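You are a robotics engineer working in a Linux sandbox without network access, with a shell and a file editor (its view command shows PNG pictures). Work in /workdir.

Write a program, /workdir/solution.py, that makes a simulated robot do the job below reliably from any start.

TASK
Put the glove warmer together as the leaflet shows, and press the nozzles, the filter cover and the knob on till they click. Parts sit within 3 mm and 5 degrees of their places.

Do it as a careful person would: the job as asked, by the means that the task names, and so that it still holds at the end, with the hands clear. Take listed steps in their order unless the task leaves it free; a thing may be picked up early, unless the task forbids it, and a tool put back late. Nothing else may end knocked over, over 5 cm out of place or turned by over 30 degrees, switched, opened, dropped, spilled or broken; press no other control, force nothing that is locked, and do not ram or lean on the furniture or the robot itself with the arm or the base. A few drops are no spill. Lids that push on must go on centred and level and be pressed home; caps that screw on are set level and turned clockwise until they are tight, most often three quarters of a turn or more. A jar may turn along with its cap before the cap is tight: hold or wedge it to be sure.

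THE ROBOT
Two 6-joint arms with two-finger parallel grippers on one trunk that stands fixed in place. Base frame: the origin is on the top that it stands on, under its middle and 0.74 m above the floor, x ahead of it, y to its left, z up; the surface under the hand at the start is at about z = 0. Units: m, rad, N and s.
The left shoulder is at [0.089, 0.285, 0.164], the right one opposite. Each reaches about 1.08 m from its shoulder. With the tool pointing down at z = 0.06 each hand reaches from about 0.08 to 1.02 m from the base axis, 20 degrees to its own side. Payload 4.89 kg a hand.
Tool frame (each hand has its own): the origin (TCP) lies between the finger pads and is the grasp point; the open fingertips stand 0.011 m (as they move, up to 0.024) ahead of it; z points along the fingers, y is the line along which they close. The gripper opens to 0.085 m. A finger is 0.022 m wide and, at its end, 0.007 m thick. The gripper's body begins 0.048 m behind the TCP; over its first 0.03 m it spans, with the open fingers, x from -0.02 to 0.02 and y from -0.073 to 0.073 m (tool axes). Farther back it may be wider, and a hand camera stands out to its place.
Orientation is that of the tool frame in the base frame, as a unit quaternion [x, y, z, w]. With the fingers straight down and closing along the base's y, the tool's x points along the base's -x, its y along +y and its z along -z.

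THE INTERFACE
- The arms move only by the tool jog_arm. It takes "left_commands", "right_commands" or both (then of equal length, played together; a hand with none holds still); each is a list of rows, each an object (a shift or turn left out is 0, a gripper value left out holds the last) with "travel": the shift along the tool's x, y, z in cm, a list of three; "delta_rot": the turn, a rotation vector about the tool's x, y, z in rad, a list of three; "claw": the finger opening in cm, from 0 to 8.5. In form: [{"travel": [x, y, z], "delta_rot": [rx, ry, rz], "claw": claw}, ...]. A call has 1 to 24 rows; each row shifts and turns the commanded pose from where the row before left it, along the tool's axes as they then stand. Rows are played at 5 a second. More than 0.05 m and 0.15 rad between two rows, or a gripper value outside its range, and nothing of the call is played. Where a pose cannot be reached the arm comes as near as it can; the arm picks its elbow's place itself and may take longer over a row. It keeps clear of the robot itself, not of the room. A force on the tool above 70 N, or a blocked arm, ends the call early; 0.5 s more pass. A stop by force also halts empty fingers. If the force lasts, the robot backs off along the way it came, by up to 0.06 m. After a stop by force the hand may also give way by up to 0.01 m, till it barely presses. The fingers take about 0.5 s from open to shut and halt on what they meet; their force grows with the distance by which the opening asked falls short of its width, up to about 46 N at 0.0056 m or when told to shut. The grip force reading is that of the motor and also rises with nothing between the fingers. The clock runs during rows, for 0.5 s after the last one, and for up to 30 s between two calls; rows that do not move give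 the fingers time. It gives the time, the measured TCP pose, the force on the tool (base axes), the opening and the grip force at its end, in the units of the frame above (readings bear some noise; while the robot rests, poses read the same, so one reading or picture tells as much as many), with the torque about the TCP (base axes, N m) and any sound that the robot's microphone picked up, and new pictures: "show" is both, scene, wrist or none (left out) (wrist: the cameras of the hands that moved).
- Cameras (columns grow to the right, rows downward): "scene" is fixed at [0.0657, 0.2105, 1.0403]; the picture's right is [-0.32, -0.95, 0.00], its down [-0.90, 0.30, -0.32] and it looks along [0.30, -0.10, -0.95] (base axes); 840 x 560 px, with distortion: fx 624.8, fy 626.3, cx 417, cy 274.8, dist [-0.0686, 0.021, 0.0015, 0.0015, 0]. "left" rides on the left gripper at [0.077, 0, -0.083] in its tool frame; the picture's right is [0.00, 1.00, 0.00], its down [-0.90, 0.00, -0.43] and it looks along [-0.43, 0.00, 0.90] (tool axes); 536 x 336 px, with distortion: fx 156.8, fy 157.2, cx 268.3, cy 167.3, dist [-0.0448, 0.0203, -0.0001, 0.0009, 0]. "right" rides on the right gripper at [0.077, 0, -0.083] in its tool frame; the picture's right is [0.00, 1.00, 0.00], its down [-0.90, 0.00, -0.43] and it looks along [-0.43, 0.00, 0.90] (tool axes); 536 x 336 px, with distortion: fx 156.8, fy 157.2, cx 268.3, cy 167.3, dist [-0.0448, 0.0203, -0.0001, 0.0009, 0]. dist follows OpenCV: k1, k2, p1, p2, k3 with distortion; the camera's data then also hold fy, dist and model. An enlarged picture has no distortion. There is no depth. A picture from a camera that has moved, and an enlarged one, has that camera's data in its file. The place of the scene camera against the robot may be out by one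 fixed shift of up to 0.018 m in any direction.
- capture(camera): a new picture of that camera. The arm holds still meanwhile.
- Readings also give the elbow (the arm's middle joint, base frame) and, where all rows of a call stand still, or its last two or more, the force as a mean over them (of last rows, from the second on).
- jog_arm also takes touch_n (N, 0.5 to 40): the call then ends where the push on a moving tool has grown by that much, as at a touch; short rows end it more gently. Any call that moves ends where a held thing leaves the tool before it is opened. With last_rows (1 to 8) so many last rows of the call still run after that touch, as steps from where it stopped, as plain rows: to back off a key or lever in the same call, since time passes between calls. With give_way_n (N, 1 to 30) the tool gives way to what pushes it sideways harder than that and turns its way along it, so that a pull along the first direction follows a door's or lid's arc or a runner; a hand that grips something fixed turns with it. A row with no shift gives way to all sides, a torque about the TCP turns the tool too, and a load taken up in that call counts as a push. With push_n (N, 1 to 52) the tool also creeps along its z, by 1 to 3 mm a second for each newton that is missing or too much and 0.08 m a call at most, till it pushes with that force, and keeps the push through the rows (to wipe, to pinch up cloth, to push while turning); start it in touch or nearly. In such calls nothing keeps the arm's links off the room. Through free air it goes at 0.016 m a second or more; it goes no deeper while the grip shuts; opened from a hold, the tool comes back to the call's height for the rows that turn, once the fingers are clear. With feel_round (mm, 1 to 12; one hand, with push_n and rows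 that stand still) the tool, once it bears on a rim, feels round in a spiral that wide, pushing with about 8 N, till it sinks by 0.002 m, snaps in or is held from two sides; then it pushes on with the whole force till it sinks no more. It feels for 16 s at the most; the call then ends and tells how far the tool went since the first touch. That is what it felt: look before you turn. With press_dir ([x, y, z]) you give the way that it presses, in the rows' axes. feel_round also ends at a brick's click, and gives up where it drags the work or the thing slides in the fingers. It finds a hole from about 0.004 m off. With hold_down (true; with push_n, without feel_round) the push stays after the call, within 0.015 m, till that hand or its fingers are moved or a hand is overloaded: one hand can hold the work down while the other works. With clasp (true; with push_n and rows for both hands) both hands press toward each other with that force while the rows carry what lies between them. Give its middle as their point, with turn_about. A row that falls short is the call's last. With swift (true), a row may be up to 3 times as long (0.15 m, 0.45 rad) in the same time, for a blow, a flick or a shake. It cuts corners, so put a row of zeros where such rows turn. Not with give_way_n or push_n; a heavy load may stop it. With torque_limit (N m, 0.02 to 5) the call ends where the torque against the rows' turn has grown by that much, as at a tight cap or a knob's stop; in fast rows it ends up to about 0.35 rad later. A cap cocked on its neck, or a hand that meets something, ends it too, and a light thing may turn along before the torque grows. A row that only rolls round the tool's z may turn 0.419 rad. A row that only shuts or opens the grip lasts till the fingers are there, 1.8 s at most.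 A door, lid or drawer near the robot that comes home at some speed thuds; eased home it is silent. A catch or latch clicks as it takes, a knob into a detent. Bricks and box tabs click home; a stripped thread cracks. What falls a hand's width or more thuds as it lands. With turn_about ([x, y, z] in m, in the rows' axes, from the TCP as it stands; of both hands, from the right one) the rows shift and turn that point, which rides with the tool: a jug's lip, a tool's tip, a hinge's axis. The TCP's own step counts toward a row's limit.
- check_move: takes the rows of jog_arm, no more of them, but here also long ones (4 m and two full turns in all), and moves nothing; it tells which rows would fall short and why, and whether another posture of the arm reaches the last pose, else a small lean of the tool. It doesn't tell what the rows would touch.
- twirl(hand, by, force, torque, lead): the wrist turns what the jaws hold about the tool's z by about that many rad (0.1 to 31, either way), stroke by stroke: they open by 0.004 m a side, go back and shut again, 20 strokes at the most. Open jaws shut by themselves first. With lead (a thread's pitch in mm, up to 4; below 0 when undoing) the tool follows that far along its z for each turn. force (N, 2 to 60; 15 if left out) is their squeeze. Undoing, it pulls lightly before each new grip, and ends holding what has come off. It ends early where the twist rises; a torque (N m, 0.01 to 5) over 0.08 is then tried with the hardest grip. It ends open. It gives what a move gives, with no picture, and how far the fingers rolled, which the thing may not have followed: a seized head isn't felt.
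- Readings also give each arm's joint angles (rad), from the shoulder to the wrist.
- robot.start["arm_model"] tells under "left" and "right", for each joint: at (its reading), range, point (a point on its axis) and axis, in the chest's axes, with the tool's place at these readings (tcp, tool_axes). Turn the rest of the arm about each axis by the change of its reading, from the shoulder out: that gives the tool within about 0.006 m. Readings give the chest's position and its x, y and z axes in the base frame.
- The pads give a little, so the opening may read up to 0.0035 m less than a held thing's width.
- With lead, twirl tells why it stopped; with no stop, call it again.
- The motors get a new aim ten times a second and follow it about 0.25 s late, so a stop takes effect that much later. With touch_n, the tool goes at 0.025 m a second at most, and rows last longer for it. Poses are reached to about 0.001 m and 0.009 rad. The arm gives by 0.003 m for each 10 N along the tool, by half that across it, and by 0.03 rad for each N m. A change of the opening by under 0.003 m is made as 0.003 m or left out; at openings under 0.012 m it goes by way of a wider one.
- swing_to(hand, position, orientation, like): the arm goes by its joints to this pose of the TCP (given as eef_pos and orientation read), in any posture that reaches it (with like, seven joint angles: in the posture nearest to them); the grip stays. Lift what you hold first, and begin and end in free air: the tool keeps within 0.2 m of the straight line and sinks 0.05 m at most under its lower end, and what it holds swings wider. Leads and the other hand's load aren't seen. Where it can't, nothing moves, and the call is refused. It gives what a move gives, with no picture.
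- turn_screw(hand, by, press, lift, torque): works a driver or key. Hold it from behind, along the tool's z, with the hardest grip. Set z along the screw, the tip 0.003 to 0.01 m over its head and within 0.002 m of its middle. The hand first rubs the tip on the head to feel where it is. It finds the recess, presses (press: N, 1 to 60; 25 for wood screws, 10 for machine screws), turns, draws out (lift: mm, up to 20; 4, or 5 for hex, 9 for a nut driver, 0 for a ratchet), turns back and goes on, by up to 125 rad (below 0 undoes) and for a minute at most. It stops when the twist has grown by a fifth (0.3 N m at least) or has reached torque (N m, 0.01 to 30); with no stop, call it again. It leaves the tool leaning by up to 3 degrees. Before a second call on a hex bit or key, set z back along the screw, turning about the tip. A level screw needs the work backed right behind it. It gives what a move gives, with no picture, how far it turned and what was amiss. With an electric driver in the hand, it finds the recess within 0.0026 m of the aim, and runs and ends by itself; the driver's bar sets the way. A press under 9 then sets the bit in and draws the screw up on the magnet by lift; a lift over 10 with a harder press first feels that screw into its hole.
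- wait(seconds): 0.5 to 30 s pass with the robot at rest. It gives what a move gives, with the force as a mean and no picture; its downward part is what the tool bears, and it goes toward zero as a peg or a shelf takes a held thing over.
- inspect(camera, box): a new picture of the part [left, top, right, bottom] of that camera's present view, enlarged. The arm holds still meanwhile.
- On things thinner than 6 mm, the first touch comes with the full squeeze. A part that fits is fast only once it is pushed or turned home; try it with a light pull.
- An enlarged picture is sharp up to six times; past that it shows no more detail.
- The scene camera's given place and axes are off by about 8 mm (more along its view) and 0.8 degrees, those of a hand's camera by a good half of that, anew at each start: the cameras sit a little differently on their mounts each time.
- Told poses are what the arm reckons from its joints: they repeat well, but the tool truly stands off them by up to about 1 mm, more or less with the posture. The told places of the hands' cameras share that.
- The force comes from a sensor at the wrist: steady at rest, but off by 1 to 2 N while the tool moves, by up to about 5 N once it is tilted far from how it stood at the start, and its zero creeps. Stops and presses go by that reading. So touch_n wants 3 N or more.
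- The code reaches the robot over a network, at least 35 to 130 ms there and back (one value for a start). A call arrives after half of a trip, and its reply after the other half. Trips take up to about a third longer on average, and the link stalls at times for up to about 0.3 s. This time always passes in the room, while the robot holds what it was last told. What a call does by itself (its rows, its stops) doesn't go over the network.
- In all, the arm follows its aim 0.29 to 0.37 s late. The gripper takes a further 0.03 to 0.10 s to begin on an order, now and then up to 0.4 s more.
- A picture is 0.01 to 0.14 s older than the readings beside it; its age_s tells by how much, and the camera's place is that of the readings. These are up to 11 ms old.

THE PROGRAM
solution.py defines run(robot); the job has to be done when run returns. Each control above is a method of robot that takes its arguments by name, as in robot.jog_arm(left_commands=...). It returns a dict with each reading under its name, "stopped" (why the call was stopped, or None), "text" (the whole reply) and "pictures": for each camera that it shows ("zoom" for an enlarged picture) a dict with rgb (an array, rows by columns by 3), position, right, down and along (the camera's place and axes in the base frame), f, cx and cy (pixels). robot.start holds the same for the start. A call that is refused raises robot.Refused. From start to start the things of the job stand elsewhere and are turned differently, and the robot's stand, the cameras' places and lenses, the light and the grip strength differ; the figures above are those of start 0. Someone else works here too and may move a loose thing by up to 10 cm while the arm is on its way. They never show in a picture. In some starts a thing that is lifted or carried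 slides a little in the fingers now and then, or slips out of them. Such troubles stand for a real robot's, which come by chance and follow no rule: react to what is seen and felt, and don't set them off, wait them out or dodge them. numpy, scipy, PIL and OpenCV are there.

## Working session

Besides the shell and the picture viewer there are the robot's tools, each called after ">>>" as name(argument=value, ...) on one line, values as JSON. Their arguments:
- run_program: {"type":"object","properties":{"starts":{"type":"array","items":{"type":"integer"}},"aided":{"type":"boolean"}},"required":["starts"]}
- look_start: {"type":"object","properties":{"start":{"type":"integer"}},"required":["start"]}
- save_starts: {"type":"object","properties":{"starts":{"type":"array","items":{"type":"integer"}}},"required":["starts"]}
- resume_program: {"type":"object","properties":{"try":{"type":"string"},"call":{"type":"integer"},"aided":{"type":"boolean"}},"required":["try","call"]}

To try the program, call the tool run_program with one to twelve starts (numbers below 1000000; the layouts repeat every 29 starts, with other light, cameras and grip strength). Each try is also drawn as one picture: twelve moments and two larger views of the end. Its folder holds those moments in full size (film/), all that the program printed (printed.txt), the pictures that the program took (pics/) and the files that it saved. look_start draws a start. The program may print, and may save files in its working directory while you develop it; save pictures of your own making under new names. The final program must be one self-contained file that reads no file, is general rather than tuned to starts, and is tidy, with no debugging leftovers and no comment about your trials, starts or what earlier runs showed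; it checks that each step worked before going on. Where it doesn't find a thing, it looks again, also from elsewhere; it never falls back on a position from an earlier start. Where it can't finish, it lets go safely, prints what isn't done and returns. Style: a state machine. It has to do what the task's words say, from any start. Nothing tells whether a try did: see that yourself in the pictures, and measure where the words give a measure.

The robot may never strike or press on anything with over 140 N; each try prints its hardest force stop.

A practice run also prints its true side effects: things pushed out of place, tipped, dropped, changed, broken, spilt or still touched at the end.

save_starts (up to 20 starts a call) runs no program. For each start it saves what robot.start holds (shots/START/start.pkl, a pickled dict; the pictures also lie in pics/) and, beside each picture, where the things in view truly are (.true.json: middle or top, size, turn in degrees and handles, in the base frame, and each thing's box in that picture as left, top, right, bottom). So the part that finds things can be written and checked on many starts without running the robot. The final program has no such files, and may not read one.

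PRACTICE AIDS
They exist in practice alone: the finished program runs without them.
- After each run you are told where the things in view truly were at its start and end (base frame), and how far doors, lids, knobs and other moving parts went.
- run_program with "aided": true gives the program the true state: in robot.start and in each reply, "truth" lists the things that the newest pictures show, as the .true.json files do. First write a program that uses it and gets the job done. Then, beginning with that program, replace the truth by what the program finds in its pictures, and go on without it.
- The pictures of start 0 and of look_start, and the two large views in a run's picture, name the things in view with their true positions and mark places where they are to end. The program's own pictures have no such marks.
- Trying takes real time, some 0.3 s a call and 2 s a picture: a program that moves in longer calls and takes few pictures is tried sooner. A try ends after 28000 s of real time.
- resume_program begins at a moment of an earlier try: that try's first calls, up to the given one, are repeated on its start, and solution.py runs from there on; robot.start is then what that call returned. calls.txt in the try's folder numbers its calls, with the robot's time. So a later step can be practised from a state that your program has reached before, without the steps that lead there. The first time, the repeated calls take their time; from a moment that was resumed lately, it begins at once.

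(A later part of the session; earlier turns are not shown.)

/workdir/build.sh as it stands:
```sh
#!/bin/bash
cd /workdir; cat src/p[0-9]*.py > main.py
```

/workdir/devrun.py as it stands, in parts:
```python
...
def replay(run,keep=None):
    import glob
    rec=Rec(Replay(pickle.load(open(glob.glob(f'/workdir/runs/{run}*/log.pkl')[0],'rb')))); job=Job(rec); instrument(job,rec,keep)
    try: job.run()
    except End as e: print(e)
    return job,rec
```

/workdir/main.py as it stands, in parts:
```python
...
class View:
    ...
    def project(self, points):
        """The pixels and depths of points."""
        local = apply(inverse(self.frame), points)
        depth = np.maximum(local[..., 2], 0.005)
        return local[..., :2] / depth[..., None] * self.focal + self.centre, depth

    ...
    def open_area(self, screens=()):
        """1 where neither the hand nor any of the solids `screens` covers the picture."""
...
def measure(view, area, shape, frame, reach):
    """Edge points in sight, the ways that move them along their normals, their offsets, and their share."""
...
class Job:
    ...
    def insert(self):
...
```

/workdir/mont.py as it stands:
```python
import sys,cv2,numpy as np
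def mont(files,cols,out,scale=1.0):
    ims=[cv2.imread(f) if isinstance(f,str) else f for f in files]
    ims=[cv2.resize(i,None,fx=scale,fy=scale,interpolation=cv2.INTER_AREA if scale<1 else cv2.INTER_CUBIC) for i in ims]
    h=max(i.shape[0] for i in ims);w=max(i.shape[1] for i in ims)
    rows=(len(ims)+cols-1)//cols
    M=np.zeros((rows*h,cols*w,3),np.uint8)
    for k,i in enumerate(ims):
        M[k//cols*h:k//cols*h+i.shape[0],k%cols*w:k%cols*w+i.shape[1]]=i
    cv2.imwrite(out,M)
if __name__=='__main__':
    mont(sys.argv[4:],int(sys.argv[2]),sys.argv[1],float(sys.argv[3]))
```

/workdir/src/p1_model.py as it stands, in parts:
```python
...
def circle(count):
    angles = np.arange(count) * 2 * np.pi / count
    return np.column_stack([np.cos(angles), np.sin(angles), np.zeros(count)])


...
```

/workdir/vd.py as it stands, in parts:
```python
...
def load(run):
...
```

```bash
cd /workdir && cat vd.py | head -60; cat mv.py; cat tr2.py; python tr2.py 017_start4 left 268 284; ls runs/017_start4* | head -30
```

```text
import glob
from t1 import *
from mont import mont
COL=dict(wood=(60,110,160),white=(255,255,255),dark=(70,70,70),yellow=(0,255,255),orange=(0,110,255),red=(0,0,255),teal=(160,160,0),blue=(255,0,0))
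def load(run):
    S=pickle.load(open(f'/workdir/runs/{run}/shots.pkl','rb'))
    if isinstance(S,dict): S,cams=S['shots'],{h:Camera(c.mount,c.lens) for h,c in S['cams'].items()}
    else:
        st=pickle.load(open(f'/workdir/shots/{run.split("start")[1]}/start.pkl','rb'))
        cams={h:Camera(inverse(pose(st[h+'_eef_pos'],Rotation.from_quat(st[h+'_orientation']).as_matrix()))@told_frame(st['pictures'][h]),st['pictures'][h]) for h in HANDS}
        for h in HANDS: s=[s for s in S if s['tag']=='survey2' and s['hand']==h][0]; View(cams[h],s['pic'],s['gap'])
    for s in S: v=s['view']=View(cams[s['hand']],s['pic'],s['gap']); v.hand=s['hand']
    return S,cams
def classes(v):
    im=sum(v.mask(k)[...,None]*np.array(c) for k,c in COL.items())
    return np.clip(im,0,255).astype('u1')
def draw(v,shape=None,frame=None,area=None,reach=.0012,im=None):
    im=np.ascontiguousarray((255*(v.rgb[...,::-1]/255)**.8).astype('u1')) if im is None else im
    area=v.open_area() if area is None else area
    cv2.drawContours(im,cv2.findContours(area.astype('u1'),cv2.RETR_LIST,cv2.CHAIN_APPROX_NONE)[0],-1,(255,255,0),1)
    if shape:
        P,W,o,_=measure(v,area,shape,frame,reach)
        for p,e in zip(v.project(P)[0],o): cv2.circle(im,tuple((p*16).round().astype(int)),20,(0,0,255) if np.isnan(e) else (0,255,0) if abs(e)<.0005 else (255,0,255),-1,cv2.LINE_AA,4)
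    return im
def pieces_of(part): return [apply(part.frame,p) for p,_ in SHAPES[part.kind].pieces]
def calibrate(S,cams,verbose=False):
    for h in HANDS:
        ss=[s for s in S if s['hand']==h and s['tag'] in('survey2','heldwide','held','after') and (s.get('step') or 0)<8 and world_of(s['truth']).base is not None]
        b=world_of(ss[0]['truth']).base
        V=[s['view'] for s in ss]; A=[s['view'].open_area([p for q in world_of(s['truth']).parts for p in pieces_of(q)]) for s in ss]
        f=fit(V,BASE_SHAPE,b,b,(.0004,.0004,0,0,0,.005),.008,A,(.005,)*3+(.01,)*3)
        if verbose: print(h,len(V),round(f.support,2),((inverse(b)@f.frame)[:3,3]*1000).round(1),(cams[h].correction[:3,3]*1000).round(1),np.degrees(rotvec_of(cams[h].correction[:3,:3])).round(2))
    return f.frame
import pickle,sys,glob,numpy as np
# prints how things moved by themselves, according to the truth in an aided run
log=pickle.load(open(glob.glob(f'runs/{sys.argv[1]}*/log.pkl')[0],'rb')); name=sys.argv[2]; t=0
for i,(n,kw,r) in enumerate(log):
    t=r.get('time',t)
    if 'left_eef_pos' in r: L,R=r['left_eef_pos'],r['right_eef_pos']
    if r.get('pictures'):
        for x in r.get('truth') or []:
            if x['name']==name: print(i,t,x['centre'],x['yaw'],np.round(L,2),np.round(R,2))
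from devrun import *
import glob
log=pickle.load(open(glob.glob(f'runs/{sys.argv[1]}*/log.pkl')[0],'rb')); h=sys.argv[2]; a,b=int(sys.argv[3]),int(sys.argv[4])
T=lambda r:pose(r[h+'_eef_pos'],Rotation.from_quat(r[h+'_orientation']).as_matrix())
prev=None; cmd=None
for i,(n,kw,r) in enumerate(log[:b+1]):
    if h+'_eef_pos' not in r: continue
    t=T(r)
    if cmd is None: cmd=t
    c0=cmd
    for row in kw.get(h+'_commands',[]): cmd=cmd@pose(np.array(row['travel'])/100,turn(row['delta_rot']))
    if i>=a: print(i,n[:4],len(kw.get(h+'_commands',[])),kw.get('touch_n',''),'cmd',r1((cmd-c0)[:3,3]),'| got',r1((t-prev)[:3,3]),'| meas-cmd',r1((t-cmd)[:3,3]),'rot',r1(rotvec_of(t[:3,:3]@cmd[:3,:3].T),57.3),'F',r[h+'_force'],r[h+'_finger_gap'],'S' if r['stopped'] else '')
    if r['stopped'] or n=='swing_to': cmd=t
    prev=t
268 wait 0  cmd 0.0 0.0 0.0 | got 0.0 0.0 0.0 | meas-cmd 0.5 -0.6 -0.9 rot 0.3 -0.2 0.3 F [0.5, -0.6, -0.4] 0.0376 
270 jog_ 1  cmd -20.4 8.0 -14.9 | got -20.4 8.2 -14.3 | meas-cmd 0.5 -0.3 -0.3 rot 0.1 -0.5 0.3 F [0.3, -0.5, -0.4] 0.0376 
271 jog_ 4  cmd -0.1 -0.3 -11.0 | got -0.5 -0.7 -11.1 | meas-cmd 0.1 -0.7 -0.3 rot 0.1 -0.5 0.3 F [-0.1, 0.4, -0.3] 0.0376 
272 jog_ 11 4 cmd 0.1 0.0 -22.0 | got 0.2 0.1 -11.5 | meas-cmd 0.2 -0.6 10.1 rot 0.1 -0.6 0.3 F [0.1, 0.1, -1.4] 0.0376 S
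273 jog_ 2  cmd 0.0 -0.0 -2.0 | got 0.2 0.1 -1.0 | meas-cmd 0.2 0.1 1.0 rot 0.0 0.0 0.0 F [0.1, 0.3, 1.7] 0.0376 
274 jog_ 2  cmd -0.1 -0.1 -2.0 | got 0.1 0.0 -0.1 | meas-cmd 0.4 0.2 2.9 rot -0.0 -0.1 -0.0 F [-0.6, 0.6, 7.5] 0.0376 
275 jog_ 2  cmd -0.2 -0.0 -2.0 | got 0.0 -0.1 -0.8 | meas-cmd 0.7 0.1 4.1 rot -0.0 -0.1 -0.0 F [-0.7, 0.6, 8.3] 0.0376 
276 jog_ 2  cmd -0.3 0.0 -2.0 | got -0.3 -0.3 -0.5 | meas-cmd 0.6 -0.2 5.6 rot -0.0 -0.2 -0.0 F [-0.3, 1.5, 12.3] 0.0376 
277 jog_ 2  cmd -0.0 0.3 -2.0 | got 0.3 0.7 -0.9 | meas-cmd 1.0 0.2 6.7 rot -0.2 -0.2 0.0 F [-1.6, 0.0, 16.2] 0.0376 
278 jog_ 2  cmd -0.3 -0.3 -2.0 | got 0.0 -0.4 -0.5 | meas-cmd 1.2 0.1 8.2 rot -0.0 -0.2 -0.0 F [-1.8, 1.7, 19.4] 0.0376 
279 jog_ 2  cmd -0.3 0.1 -2.0 | got -0.2 -0.5 -3.2 | meas-cmd 1.4 -0.5 7.0 rot 0.2 0.1 -0.0 F [-1.0, 1.6, 15.6] 0.0376 
280 jog_ 5  cmd 1.4 -0.5 7.0 | got 0.0 0.1 -0.2 | meas-cmd -0.0 0.1 -0.2 rot -0.1 0.1 0.0 F [0.2, -0.2, 0.0] 0.0376 
281 jog_ 2  cmd 0.0 0.0 0.0 | got 0.0 0.0 -0.1 | meas-cmd -0.0 0.1 -0.3 rot -0.1 0.1 0.0 F [0.0, 0.0, 0.1] 0.0481 
282 jog_ 5  cmd 0.1 0.4 66.5 | got 0.6 0.7 66.6 | meas-cmd 0.5 0.4 -0.2 rot -0.0 0.2 -0.0 F [0.0, -0.3, -0.8] 0.0481 
283 wait 0  cmd 0.0 0.0 0.0 | got 0.0 -0.1 0.0 | meas-cmd 0.5 0.3 -0.2 rot -0.0 0.2 -0.0 F [0.0, -0.1, -0.7] 0.0481 
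calls.txt
film
film.png
log.pkl
log.txt
pics
printed.txt
solution.py
```

```bash
cd /workdir && cat > dv.py <<'EOF'
"""draw fits of a replayed run: python dv.py RUN call [call ...]"""
from devrun import *
import io,contextlib
from mont import mont
def draw(v,shape=None,frame=None,area=None,reach=.0012,im=None):
    im=np.ascontiguousarray((255*(v.rgb[...,::-1]/255)**.8).astype('u1')) if im is None else im
    area=v.open_area() if area is None else area
    cv2.drawContours(im,cv2.findContours(area.astype('u1'),cv2.RETR_LIST,cv2.CHAIN_APPROX_NONE)[0],-1,(255,255,0),1)
    if shape:
        P,W,o,_=measure(v,area,shape,frame,reach)
        for p,e in zip(v.project(P)[0],o): cv2.circle(im,tuple((p*16).round().astype(int)),24,(0,0,255) if np.isnan(e) else (0,255,0) if abs(e)<.0005 else (255,0,255),-1,cv2.LINE_AA,4)
    return im
if __name__=='__main__':
    keep=[]
    with contextlib.redirect_stdout(io.StringIO()): job,rec=replay(sys.argv[1],keep)
    ims=[]
    for c in map(int,sys.argv[2:]):
        for call,views,shape,f0,f in keep:
            if call==c: ims.append(draw(views[-1],shape,f.frame)); cv2.putText(ims[-1],f'{c} {f.support:.2f}',(5,20),0,.7,(0,255,255),2)
    h=min(i.shape[0] for i in ims); ims=[cv2.resize(i,(700,int(700*i.shape[0]/i.shape[1]))) for i in ims]
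    while len(ims)%2: ims.append(0*ims[0])
    cv2.imwrite('w/o.png',np.vstack([np.hstack(ims[i:i+2]) for i in range(0,len(ims),2)]))
EOF
./build.sh; time python dv.py 017_start4 257 267 269 284
```

```text
real	0m27.018s
user	0m26.392s
sys	0m0.631s
```

View /workdir/w/o.png

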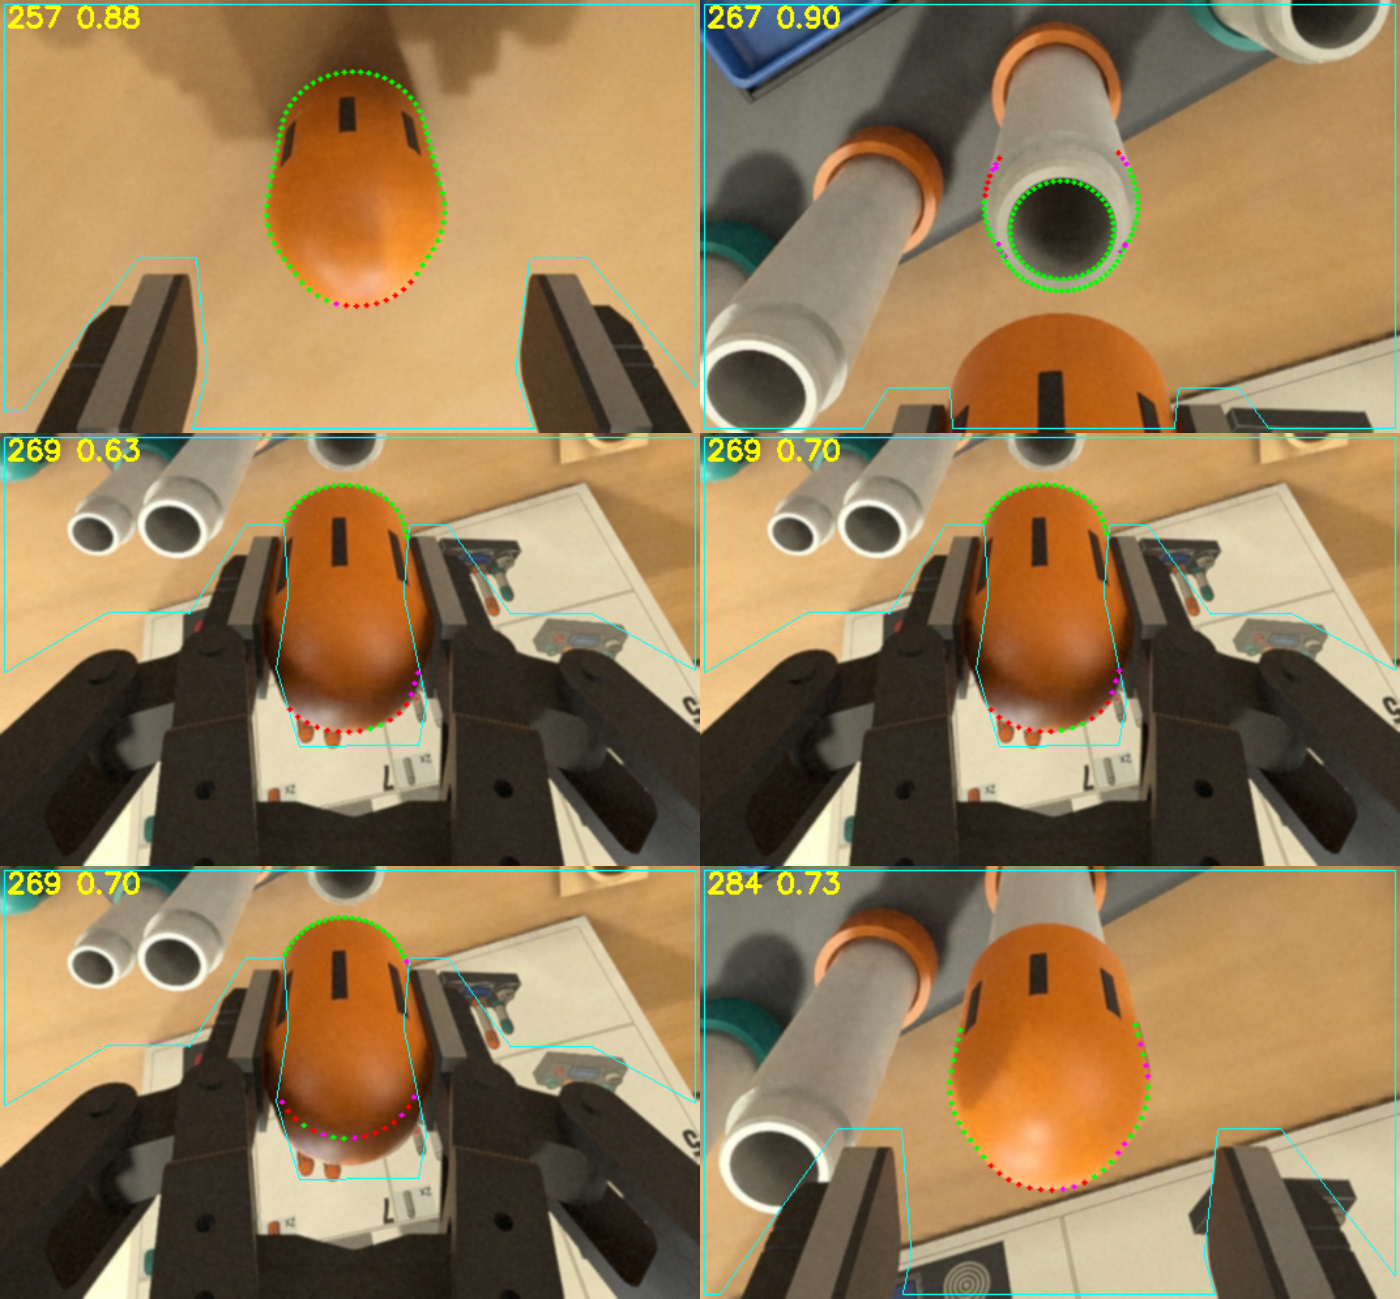

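```bash
cd /workdir && python - <<'EOF'
import pickle,glob
log=pickle.load(open('runs/017_start4/log.pkl','rb'))
for i in (205,267,269,284):
    r=log[i][2]
    for t in r['truth']:
        if t['name'] in('nozzle','long tube','warmer base'): print(i,{k:v for k,v in t.items() if k not in('box',)})
EOF
for d in runs/013_start* runs/014_start* runs/010_start*; do echo $d; grep -h -i 'nozzle' $d/printed.txt | tail -6 | cut -c1-200; done | head -60; ls runs/013_start1
```

```text
205 {'name': 'warmer base', 'centre': [0.261, 0.149, 0.04], 'size': [0.3, 0.152, 0.079], 'yaw': -79.0, 'tilt': 0, 'foot_top_z': [0.0, 0.079]}
205 {'name': 'long tube', 'centre': [0.309, 0.12, 0.132], 'size': [0.032, 0.03, 0.154], 'yaw': -134.0, 'tilt': 0, 'foot_top_z': [0.055, 0.209]}
205 {'name': 'long tube', 'centre': [0.295, 0.193, 0.132], 'size': [0.032, 0.03, 0.154], 'yaw': -134.0, 'tilt': 0, 'foot_top_z': [0.055, 0.209]}
205 {'name': 'nozzle', 'centre': [0.111, -0.095, 0.024], 'size': [0.038, 0.038, 0.048], 'yaw': -122.0, 'tilt': 0, 'foot_top_z': [0.0, 0.048]}
205 {'name': 'nozzle', 'centre': [0.191, -0.056, 0.03], 'size': [0.038, 0.038, 0.06], 'yaw': -62.0, 'tilt': 0, 'foot_top_z': [0.0, 0.06]}
205 {'name': 'nozzle', 'centre': [0.312, -0.141, 0.03], 'size': [0.038, 0.038, 0.06], 'yaw': -90.0, 'tilt': 0, 'foot_top_z': [0.0, 0.06]}
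205 {'name': 'nozzle', 'centre': [0.291, -0.072, 0.024], 'size': [0.038, 0.038, 0.048], 'yaw': -77.0, 'tilt': 0, 'foot_top_z': [0.0, 0.048]}
267 {'name': 'warmer base', 'centre': [0.261, 0.149, 0.04], 'size': [0.3, 0.152, 0.079], 'yaw': -79.0, 'tilt': 0, 'foot_top_z': [0.0, 0.079]}
267 {'name': 'long tube', 'centre': [0.309, 0.12, 0.132], 'size': [0.032, 0.03, 0.154], 'yaw': -134.0, 'tilt': 0, 'foot_top_z': [0.055, 0.209]}
267 {'name': 'long tube', 'centre': [0.295, 0.193, 0.132], 'size': [0.032, 0.03, 0.154], 'yaw': -134.0, 'tilt': 0, 'foot_top_z': [0.055, 0.209]}
267 {'name': 'nozzle', 'centre': [0.111, -0.095, 0.024], 'size': [0.038, 0.038, 0.048], 'yaw': -122.0, 'tilt': 0, 'foot_top_z': [0.0, 0.048]}
267 {'name': 'nozzle', 'centre': [0.191, -0.056, 0.03], 'size': [0.038, 0.038, 0.06], 'yaw': -62.0, 'tilt': 0, 'foot_top_z': [0.0, 0.06]}
267 {'name': 'nozzle', 'centre': [0.317, 0.185, 0.268], 'size': [0.038, 0.038, 0.06], 'yaw': -59.0, 'tilt': 0, 'foot_top_z': [0.237, 0.298]}
267 {'name': 'nozzle', 'centre': [0.291, -0.072, 0.024], 'size': [0.038, 0.038, 0.048], 'yaw': -77.0, 'tilt': 0, 'foot_top_z': [0.0, 0.048]}
269 {'name': 'warmer base', 'centre': [0.261, 0.149, 0.04], 'size': [0.3, 0.152, 0.079], 'yaw': -79.0, 'tilt': 0, 'foot_top_z': [0.0, 0.079]}
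269 {'name': 'long tube', 'centre': [0.309, 0.12, 0.132], 'size': [0.032, 0.03, 0.154], 'yaw': -134.0, 'tilt': 0, 'foot_top_z': [0.055, 0.209]}
269 {'name': 'long tube', 'centre': [0.295, 0.193, 0.132], 'size': [0.032, 0.03, 0.154], 'yaw': -134.0, 'tilt': 0, 'foot_top_z': [0.055, 0.209]}
269 {'name': 'nozzle', 'centre': [0.111, -0.095, 0.024], 'size': [0.038, 0.038, 0.048], 'yaw': -122.0, 'tilt': 0, 'foot_top_z': [0.0, 0.048]}
269 {'name': 'nozzle', 'centre': [0.191, -0.056, 0.03], 'size': [0.038, 0.038, 0.06], 'yaw': -62.0, 'tilt': 0, 'foot_top_z': [0.0, 0.06]}
269 {'name': 'nozzle', 'centre': [0.317, 0.185, 0.268], 'size': [0.038, 0.038, 0.06], 'yaw': -59.0, 'tilt': 0, 'foot_top_z': [0.237, 0.298]}
269 {'name': 'nozzle', 'centre': [0.291, -0.072, 0.024], 'size': [0.038, 0.038, 0.048], 'yaw': -77.0, 'tilt': 0, 'foot_top_z': [0.0, 0.048]}
284 {'name': 'warmer base', 'centre': [0.261, 0.149, 0.04], 'size': [0.3, 0.152, 0.079], 'yaw': -79.0, 'tilt': 0, 'foot_top_z': [0.0, 0.079]}
284 {'name': 'long tube', 'centre': [0.309, 0.12, 0.132], 'size': [0.032, 0.03, 0.154], 'yaw': -134.0, 'tilt': 0, 'foot_top_z': [0.055, 0.209]}
284 {'name': 'long tube', 'centre': [0.295, 0.193, 0.132], 'size': [0.032, 0.03, 0.154], 'yaw': -134.0, 'tilt': 0, 'foot_top_z': [0.055, 0.209]}
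284 {'name': 'nozzle', 'centre': [0.111, -0.095, 0.024], 'size': [0.038, 0.038, 0.048], 'yaw': -122.0, 'tilt': 0, 'foot_top_z': [0.0, 0.048]}
284 {'name': 'nozzle', 'centre': [0.191, -0.056, 0.03], 'size': [0.038, 0.038, 0.06], 'yaw': -62.0, 'tilt': 0, 'foot_top_z': [0.0, 0.06]}
284 {'name': 'nozzle', 'centre': [0.296, 0.193, 0.226], 'size': [0.038, 0.038, 0.06], 'yaw': -58.0, 'tilt': 3, 'foot_top_z': [0.195, 0.257]}
284 {'name': 'nozzle', 'centre': [0.291, -0.072, 0.024], 'size': [0.038, 0.038, 0.048], 'yaw': -77.0, 'tilt': 0, 'foot_top_z': [0.0, 0.048]}
runs/013_start0
runs/013_start1
new teal nozzle
orange nozzle left [  0. 200. 240.] 0.012 0.007 t 227.5
orange nozzle left [  0. 210. 230.] 0.012 0.007 t 258.8
teal nozzle left [ 10. 240. 300.] 0.008 0.006 t 288.6
teal nozzle right [ 10. 280. 240.] 0.008 0.006 t 319.1
runs/013_start2
new orange nozzle
orange nozzle left [  0. 210. 240.] 0.012 0.007 t 212.7
orange nozzle right [  0. 290. 320.] 0.012 0.007 t 245.8
teal nozzle left [ 10. 280. 300.] 0.008 0.006 t 284.6
teal nozzle right [  0. 320. 320.] 0.008 0.007 t 326.5
runs/013_start3
orange nozzle left [  0. 230. 280.] 0.012 0.007 t 236.1
orange nozzle left [  0. 210. 230.] 0.012 0.007 t 267.9
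teal nozzle left [  0. 220. 220.] 0.008 0.007 t 296.6
teal nozzle right [  0. 300. 320.] 0.008 0.007 t 333.2
runs/013_start5
orange nozzle left [  0. 210. 250.] 0.012 0.007 t 245.3
orange nozzle left [  0. 130. 180.] 0.012 0.007 t 277.0
teal nozzle left [ 10. 230. 300.] 0.008 0.006 t 307.9
teal nozzle right [  0. 340. 320.] 0.008 0.007 t 336.3
runs/013_start6
orange nozzle left [  0. 190. 240.] 0.012 0.007 t 226.9
orange nozzle left [  0. 210. 230.] 0.012 0.007 t 261.2
teal nozzle left [ 10. 240. 300.] 0.008 0.006 t 293.9
teal nozzle right [ 10. 280. 240.] 0.008 0.006 t 323.8
runs/014_start27
runs/014_start8
runs/010_start19
runs/010_start20
runs/010_start4
runs/010_start8
calls.txt
film
film.png
pics
printed.txt
shots.pkl
solution.py
```

```bash
cd /workdir && cat > w/tl.py <<'EOF'
import pickle,glob,sys
sys.path.insert(0,'/workdir')
class U(pickle.Unpickler):
    def find_class(s,m,n):
        try: return super().find_class(m,n)
        except Exception: return type(n,(),{})
for f in sorted(glob.glob('/workdir/runs/01[0-4]*/shots.pkl')):
    S=U(open(f,'rb')).load(); S=S['shots'] if isinstance(S,dict) else S
    seen={}
    for s in S:
        for t in s['truth']:
            if t['name'] in('nozzle',) and t['centre'][2]>.1 and s['tag']=='after': seen[tuple(round(x,2) for x in t['centre'])]=(t['centre'][2],t['tilt'])
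    print(f.split('/')[-2],list(seen.values()))
EOF
python w/tl.py
```

```text
011_start4 [(0.225, 0), (0.225, 0), (0.164, 0), (0.164, 0)]
013_start0 []
013_start1 [(0.225, 0), (0.225, 0), (0.164, 0), (0.164, 0)]
013_start2 [(0.225, 0), (0.225, 1), (0.165, 3), (0.164, 0)]
013_start3 [(0.225, 0), (0.225, 1), (0.164, 1), (0.164, 0)]
013_start5 [(0.226, 0), (0.225, 1), (0.165, 0), (0.165, 1)]
013_start6 [(0.225, 0), (0.225, 0), (0.164, 0), (0.164, 1)]
014_start27 []
014_start8 []
```

```bash
cd /workdir && cat t1.py | head -40; cat t6.py | head -40; python - <<'EOF'
from dv import *
log=pickle.load(open('runs/017_start4/log.pkl','rb'))
p=log[269][2]['pictures']['zoom']; print(p['rgb'].shape)
rgb=cv2.GaussianBlur(p['rgb'].astype('f4'),(0,0),.8)
k=rgb.shape[1]/700
for x in (320,360):
  print([ (y,tuple(rgb[int((y-433)*k),int(x*k)].astype(int).tolist())) for y in range(670,745,6)])
EOF
```

```text
import json,pickle,time
from main import *
KINDS={('air filter',28):FILTER,('filter cover',20):COVER,('timer knob',20):KNOB,('drip tray',20):TRAY,('long tube',154):LONG_TUBE,('short tube',99):SHORT_TUBE,('nozzle',60):ORANGE_NOZZLE,('nozzle',48):TEAL_NOZZLE}
def world_of(things):
    w=World()
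    for t in things:
        c=t['centre'];yaw=np.radians(t['yaw'])
        if t['name']=='warmer base': w.base=flat_pose(c[0],c[1],0,yaw)
        elif t['name']=='leaflet':
            if yaw<0: w.leaflet=flat_pose(c[0],c[1],0,yaw)@flat_pose(0,-.0965)
        else:
            k=KINDS.get((t['name'],round(t['size'][2]*1000)))
            if k: 
                w.parts.append(Part(k,flat_pose(c[0],c[1],t['foot_top_z'][0],yaw)))
                if k in TUBES: w.cups.append(tuple(c[:2]))
    return w
def start_things(s):
    th={}
    for c in ['scene','left','right']:
        for t in json.load(open(f'/workdir/shots/{s}/pics/000_{c}.true.json'))['things']:
            th[(t['name'],tuple(t['centre']))]=t
    return list(th.values())
def grasp(kind,heading,lean):
    tip=fingertip(2*kind.radius)
    h=kind.reach+tip*np.cos(lean)+.011*abs(np.sin(lean))
    return pose((0,0,h),tool_axes(heading,lean))
if __name__=='__main__':
  park={h:backward(h,pose(vec(.7,.42,.42)*MIRROR[h],tool_axes(np.pi)))[0] for h in HANDS}
  print(park)
  H=np.radians(np.arange(0,360,10))
  for s in range(29):
    w=world_of(start_things(s))
    for name,part in [('filter',[p for p in w.parts if p.kind is FILTER]),('short',sorted([p for p in w.parts if p.kind is SHORT_TUBE],key=lambda p:p.foot[0]))]:
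        if not part: continue
        part=part[0]
        if name=='short': w.parts=[p for p in w.parts if p.kind not in TUBES+(FILTER,COVER)]
        out=''
        for hand in HANDS:
            sp=Space(hand,w.solids(part),park[OTHER[hand]])
            out+=' '+hand
from t1 import *
# viewpoints and routes of the opening phase over the layouts
for s in (0,4,5,8,17,19,27):
    w=world_of(start_things(s)); w.leaflet=w.leaflet if w.leaflet is not None else flat_pose(.5,.25,0,-np.pi/2); P=Planner(w); out=''; t=time.time()
    for hand in ('right','left'):
        q=PARK[hand]
        V=[(vec(*xy,0),.42 if hand=='right' else .38,h,l,.28 if hand=='right' else .17) for xy,h,l in OVERVIEW[hand]]+[(apply(w.base,vec(x,0,DECK)),d,h,l,.07) for x,d,h,l in MOUNTING_VIEWS]
        for v in V:
            g=P.viewpoint(hand,*v)
            if g is None: out+=' none'; continue
            r=P.space(hand,floor=min(v[-1],.07)).route(q,g,Grip(.085)); T=forward(hand,g)[0][0]
            out+=f' {np.degrees(heading_of(T[:3,0]))%360:.0f}/{np.degrees(np.arcsin(T[2,0])):.0f}'+('!' if r is None else '')
            if r is not None: q=g
        out+=' |'
    print(s,out,round(time.time()-t,1))
(332, 536, 3)
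[(670, (126, 54, 15)), (676, (117, 52, 17)), (682, (105, 42, 10)), (688, (96, 40, 10)), (694, (92, 41, 17)), (700, (101, 61, 39)), (706, (117, 85, 64)), (712, (149, 119, 99)), (718, (170, 146, 133)), (724, (183, 155, 139)), (730, (233, 209, 172)), (736, (231, 215, 176)), (742, (228, 212, 172))]
[(670, (135, 60, 14)), (676, (122, 52, 8)), (682, (115, 48, 5)), (688, (102, 42, 7)), (694, (104, 43, 9)), (700, (96, 42, 13)), (706, (96, 48, 24)), (712, (99, 51, 24)), (718, (112, 59, 31)), (724, (133, 74, 38)), (730, (174, 111, 68)), (736, (217, 202, 162)), (742, (218, 203, 162))]
```

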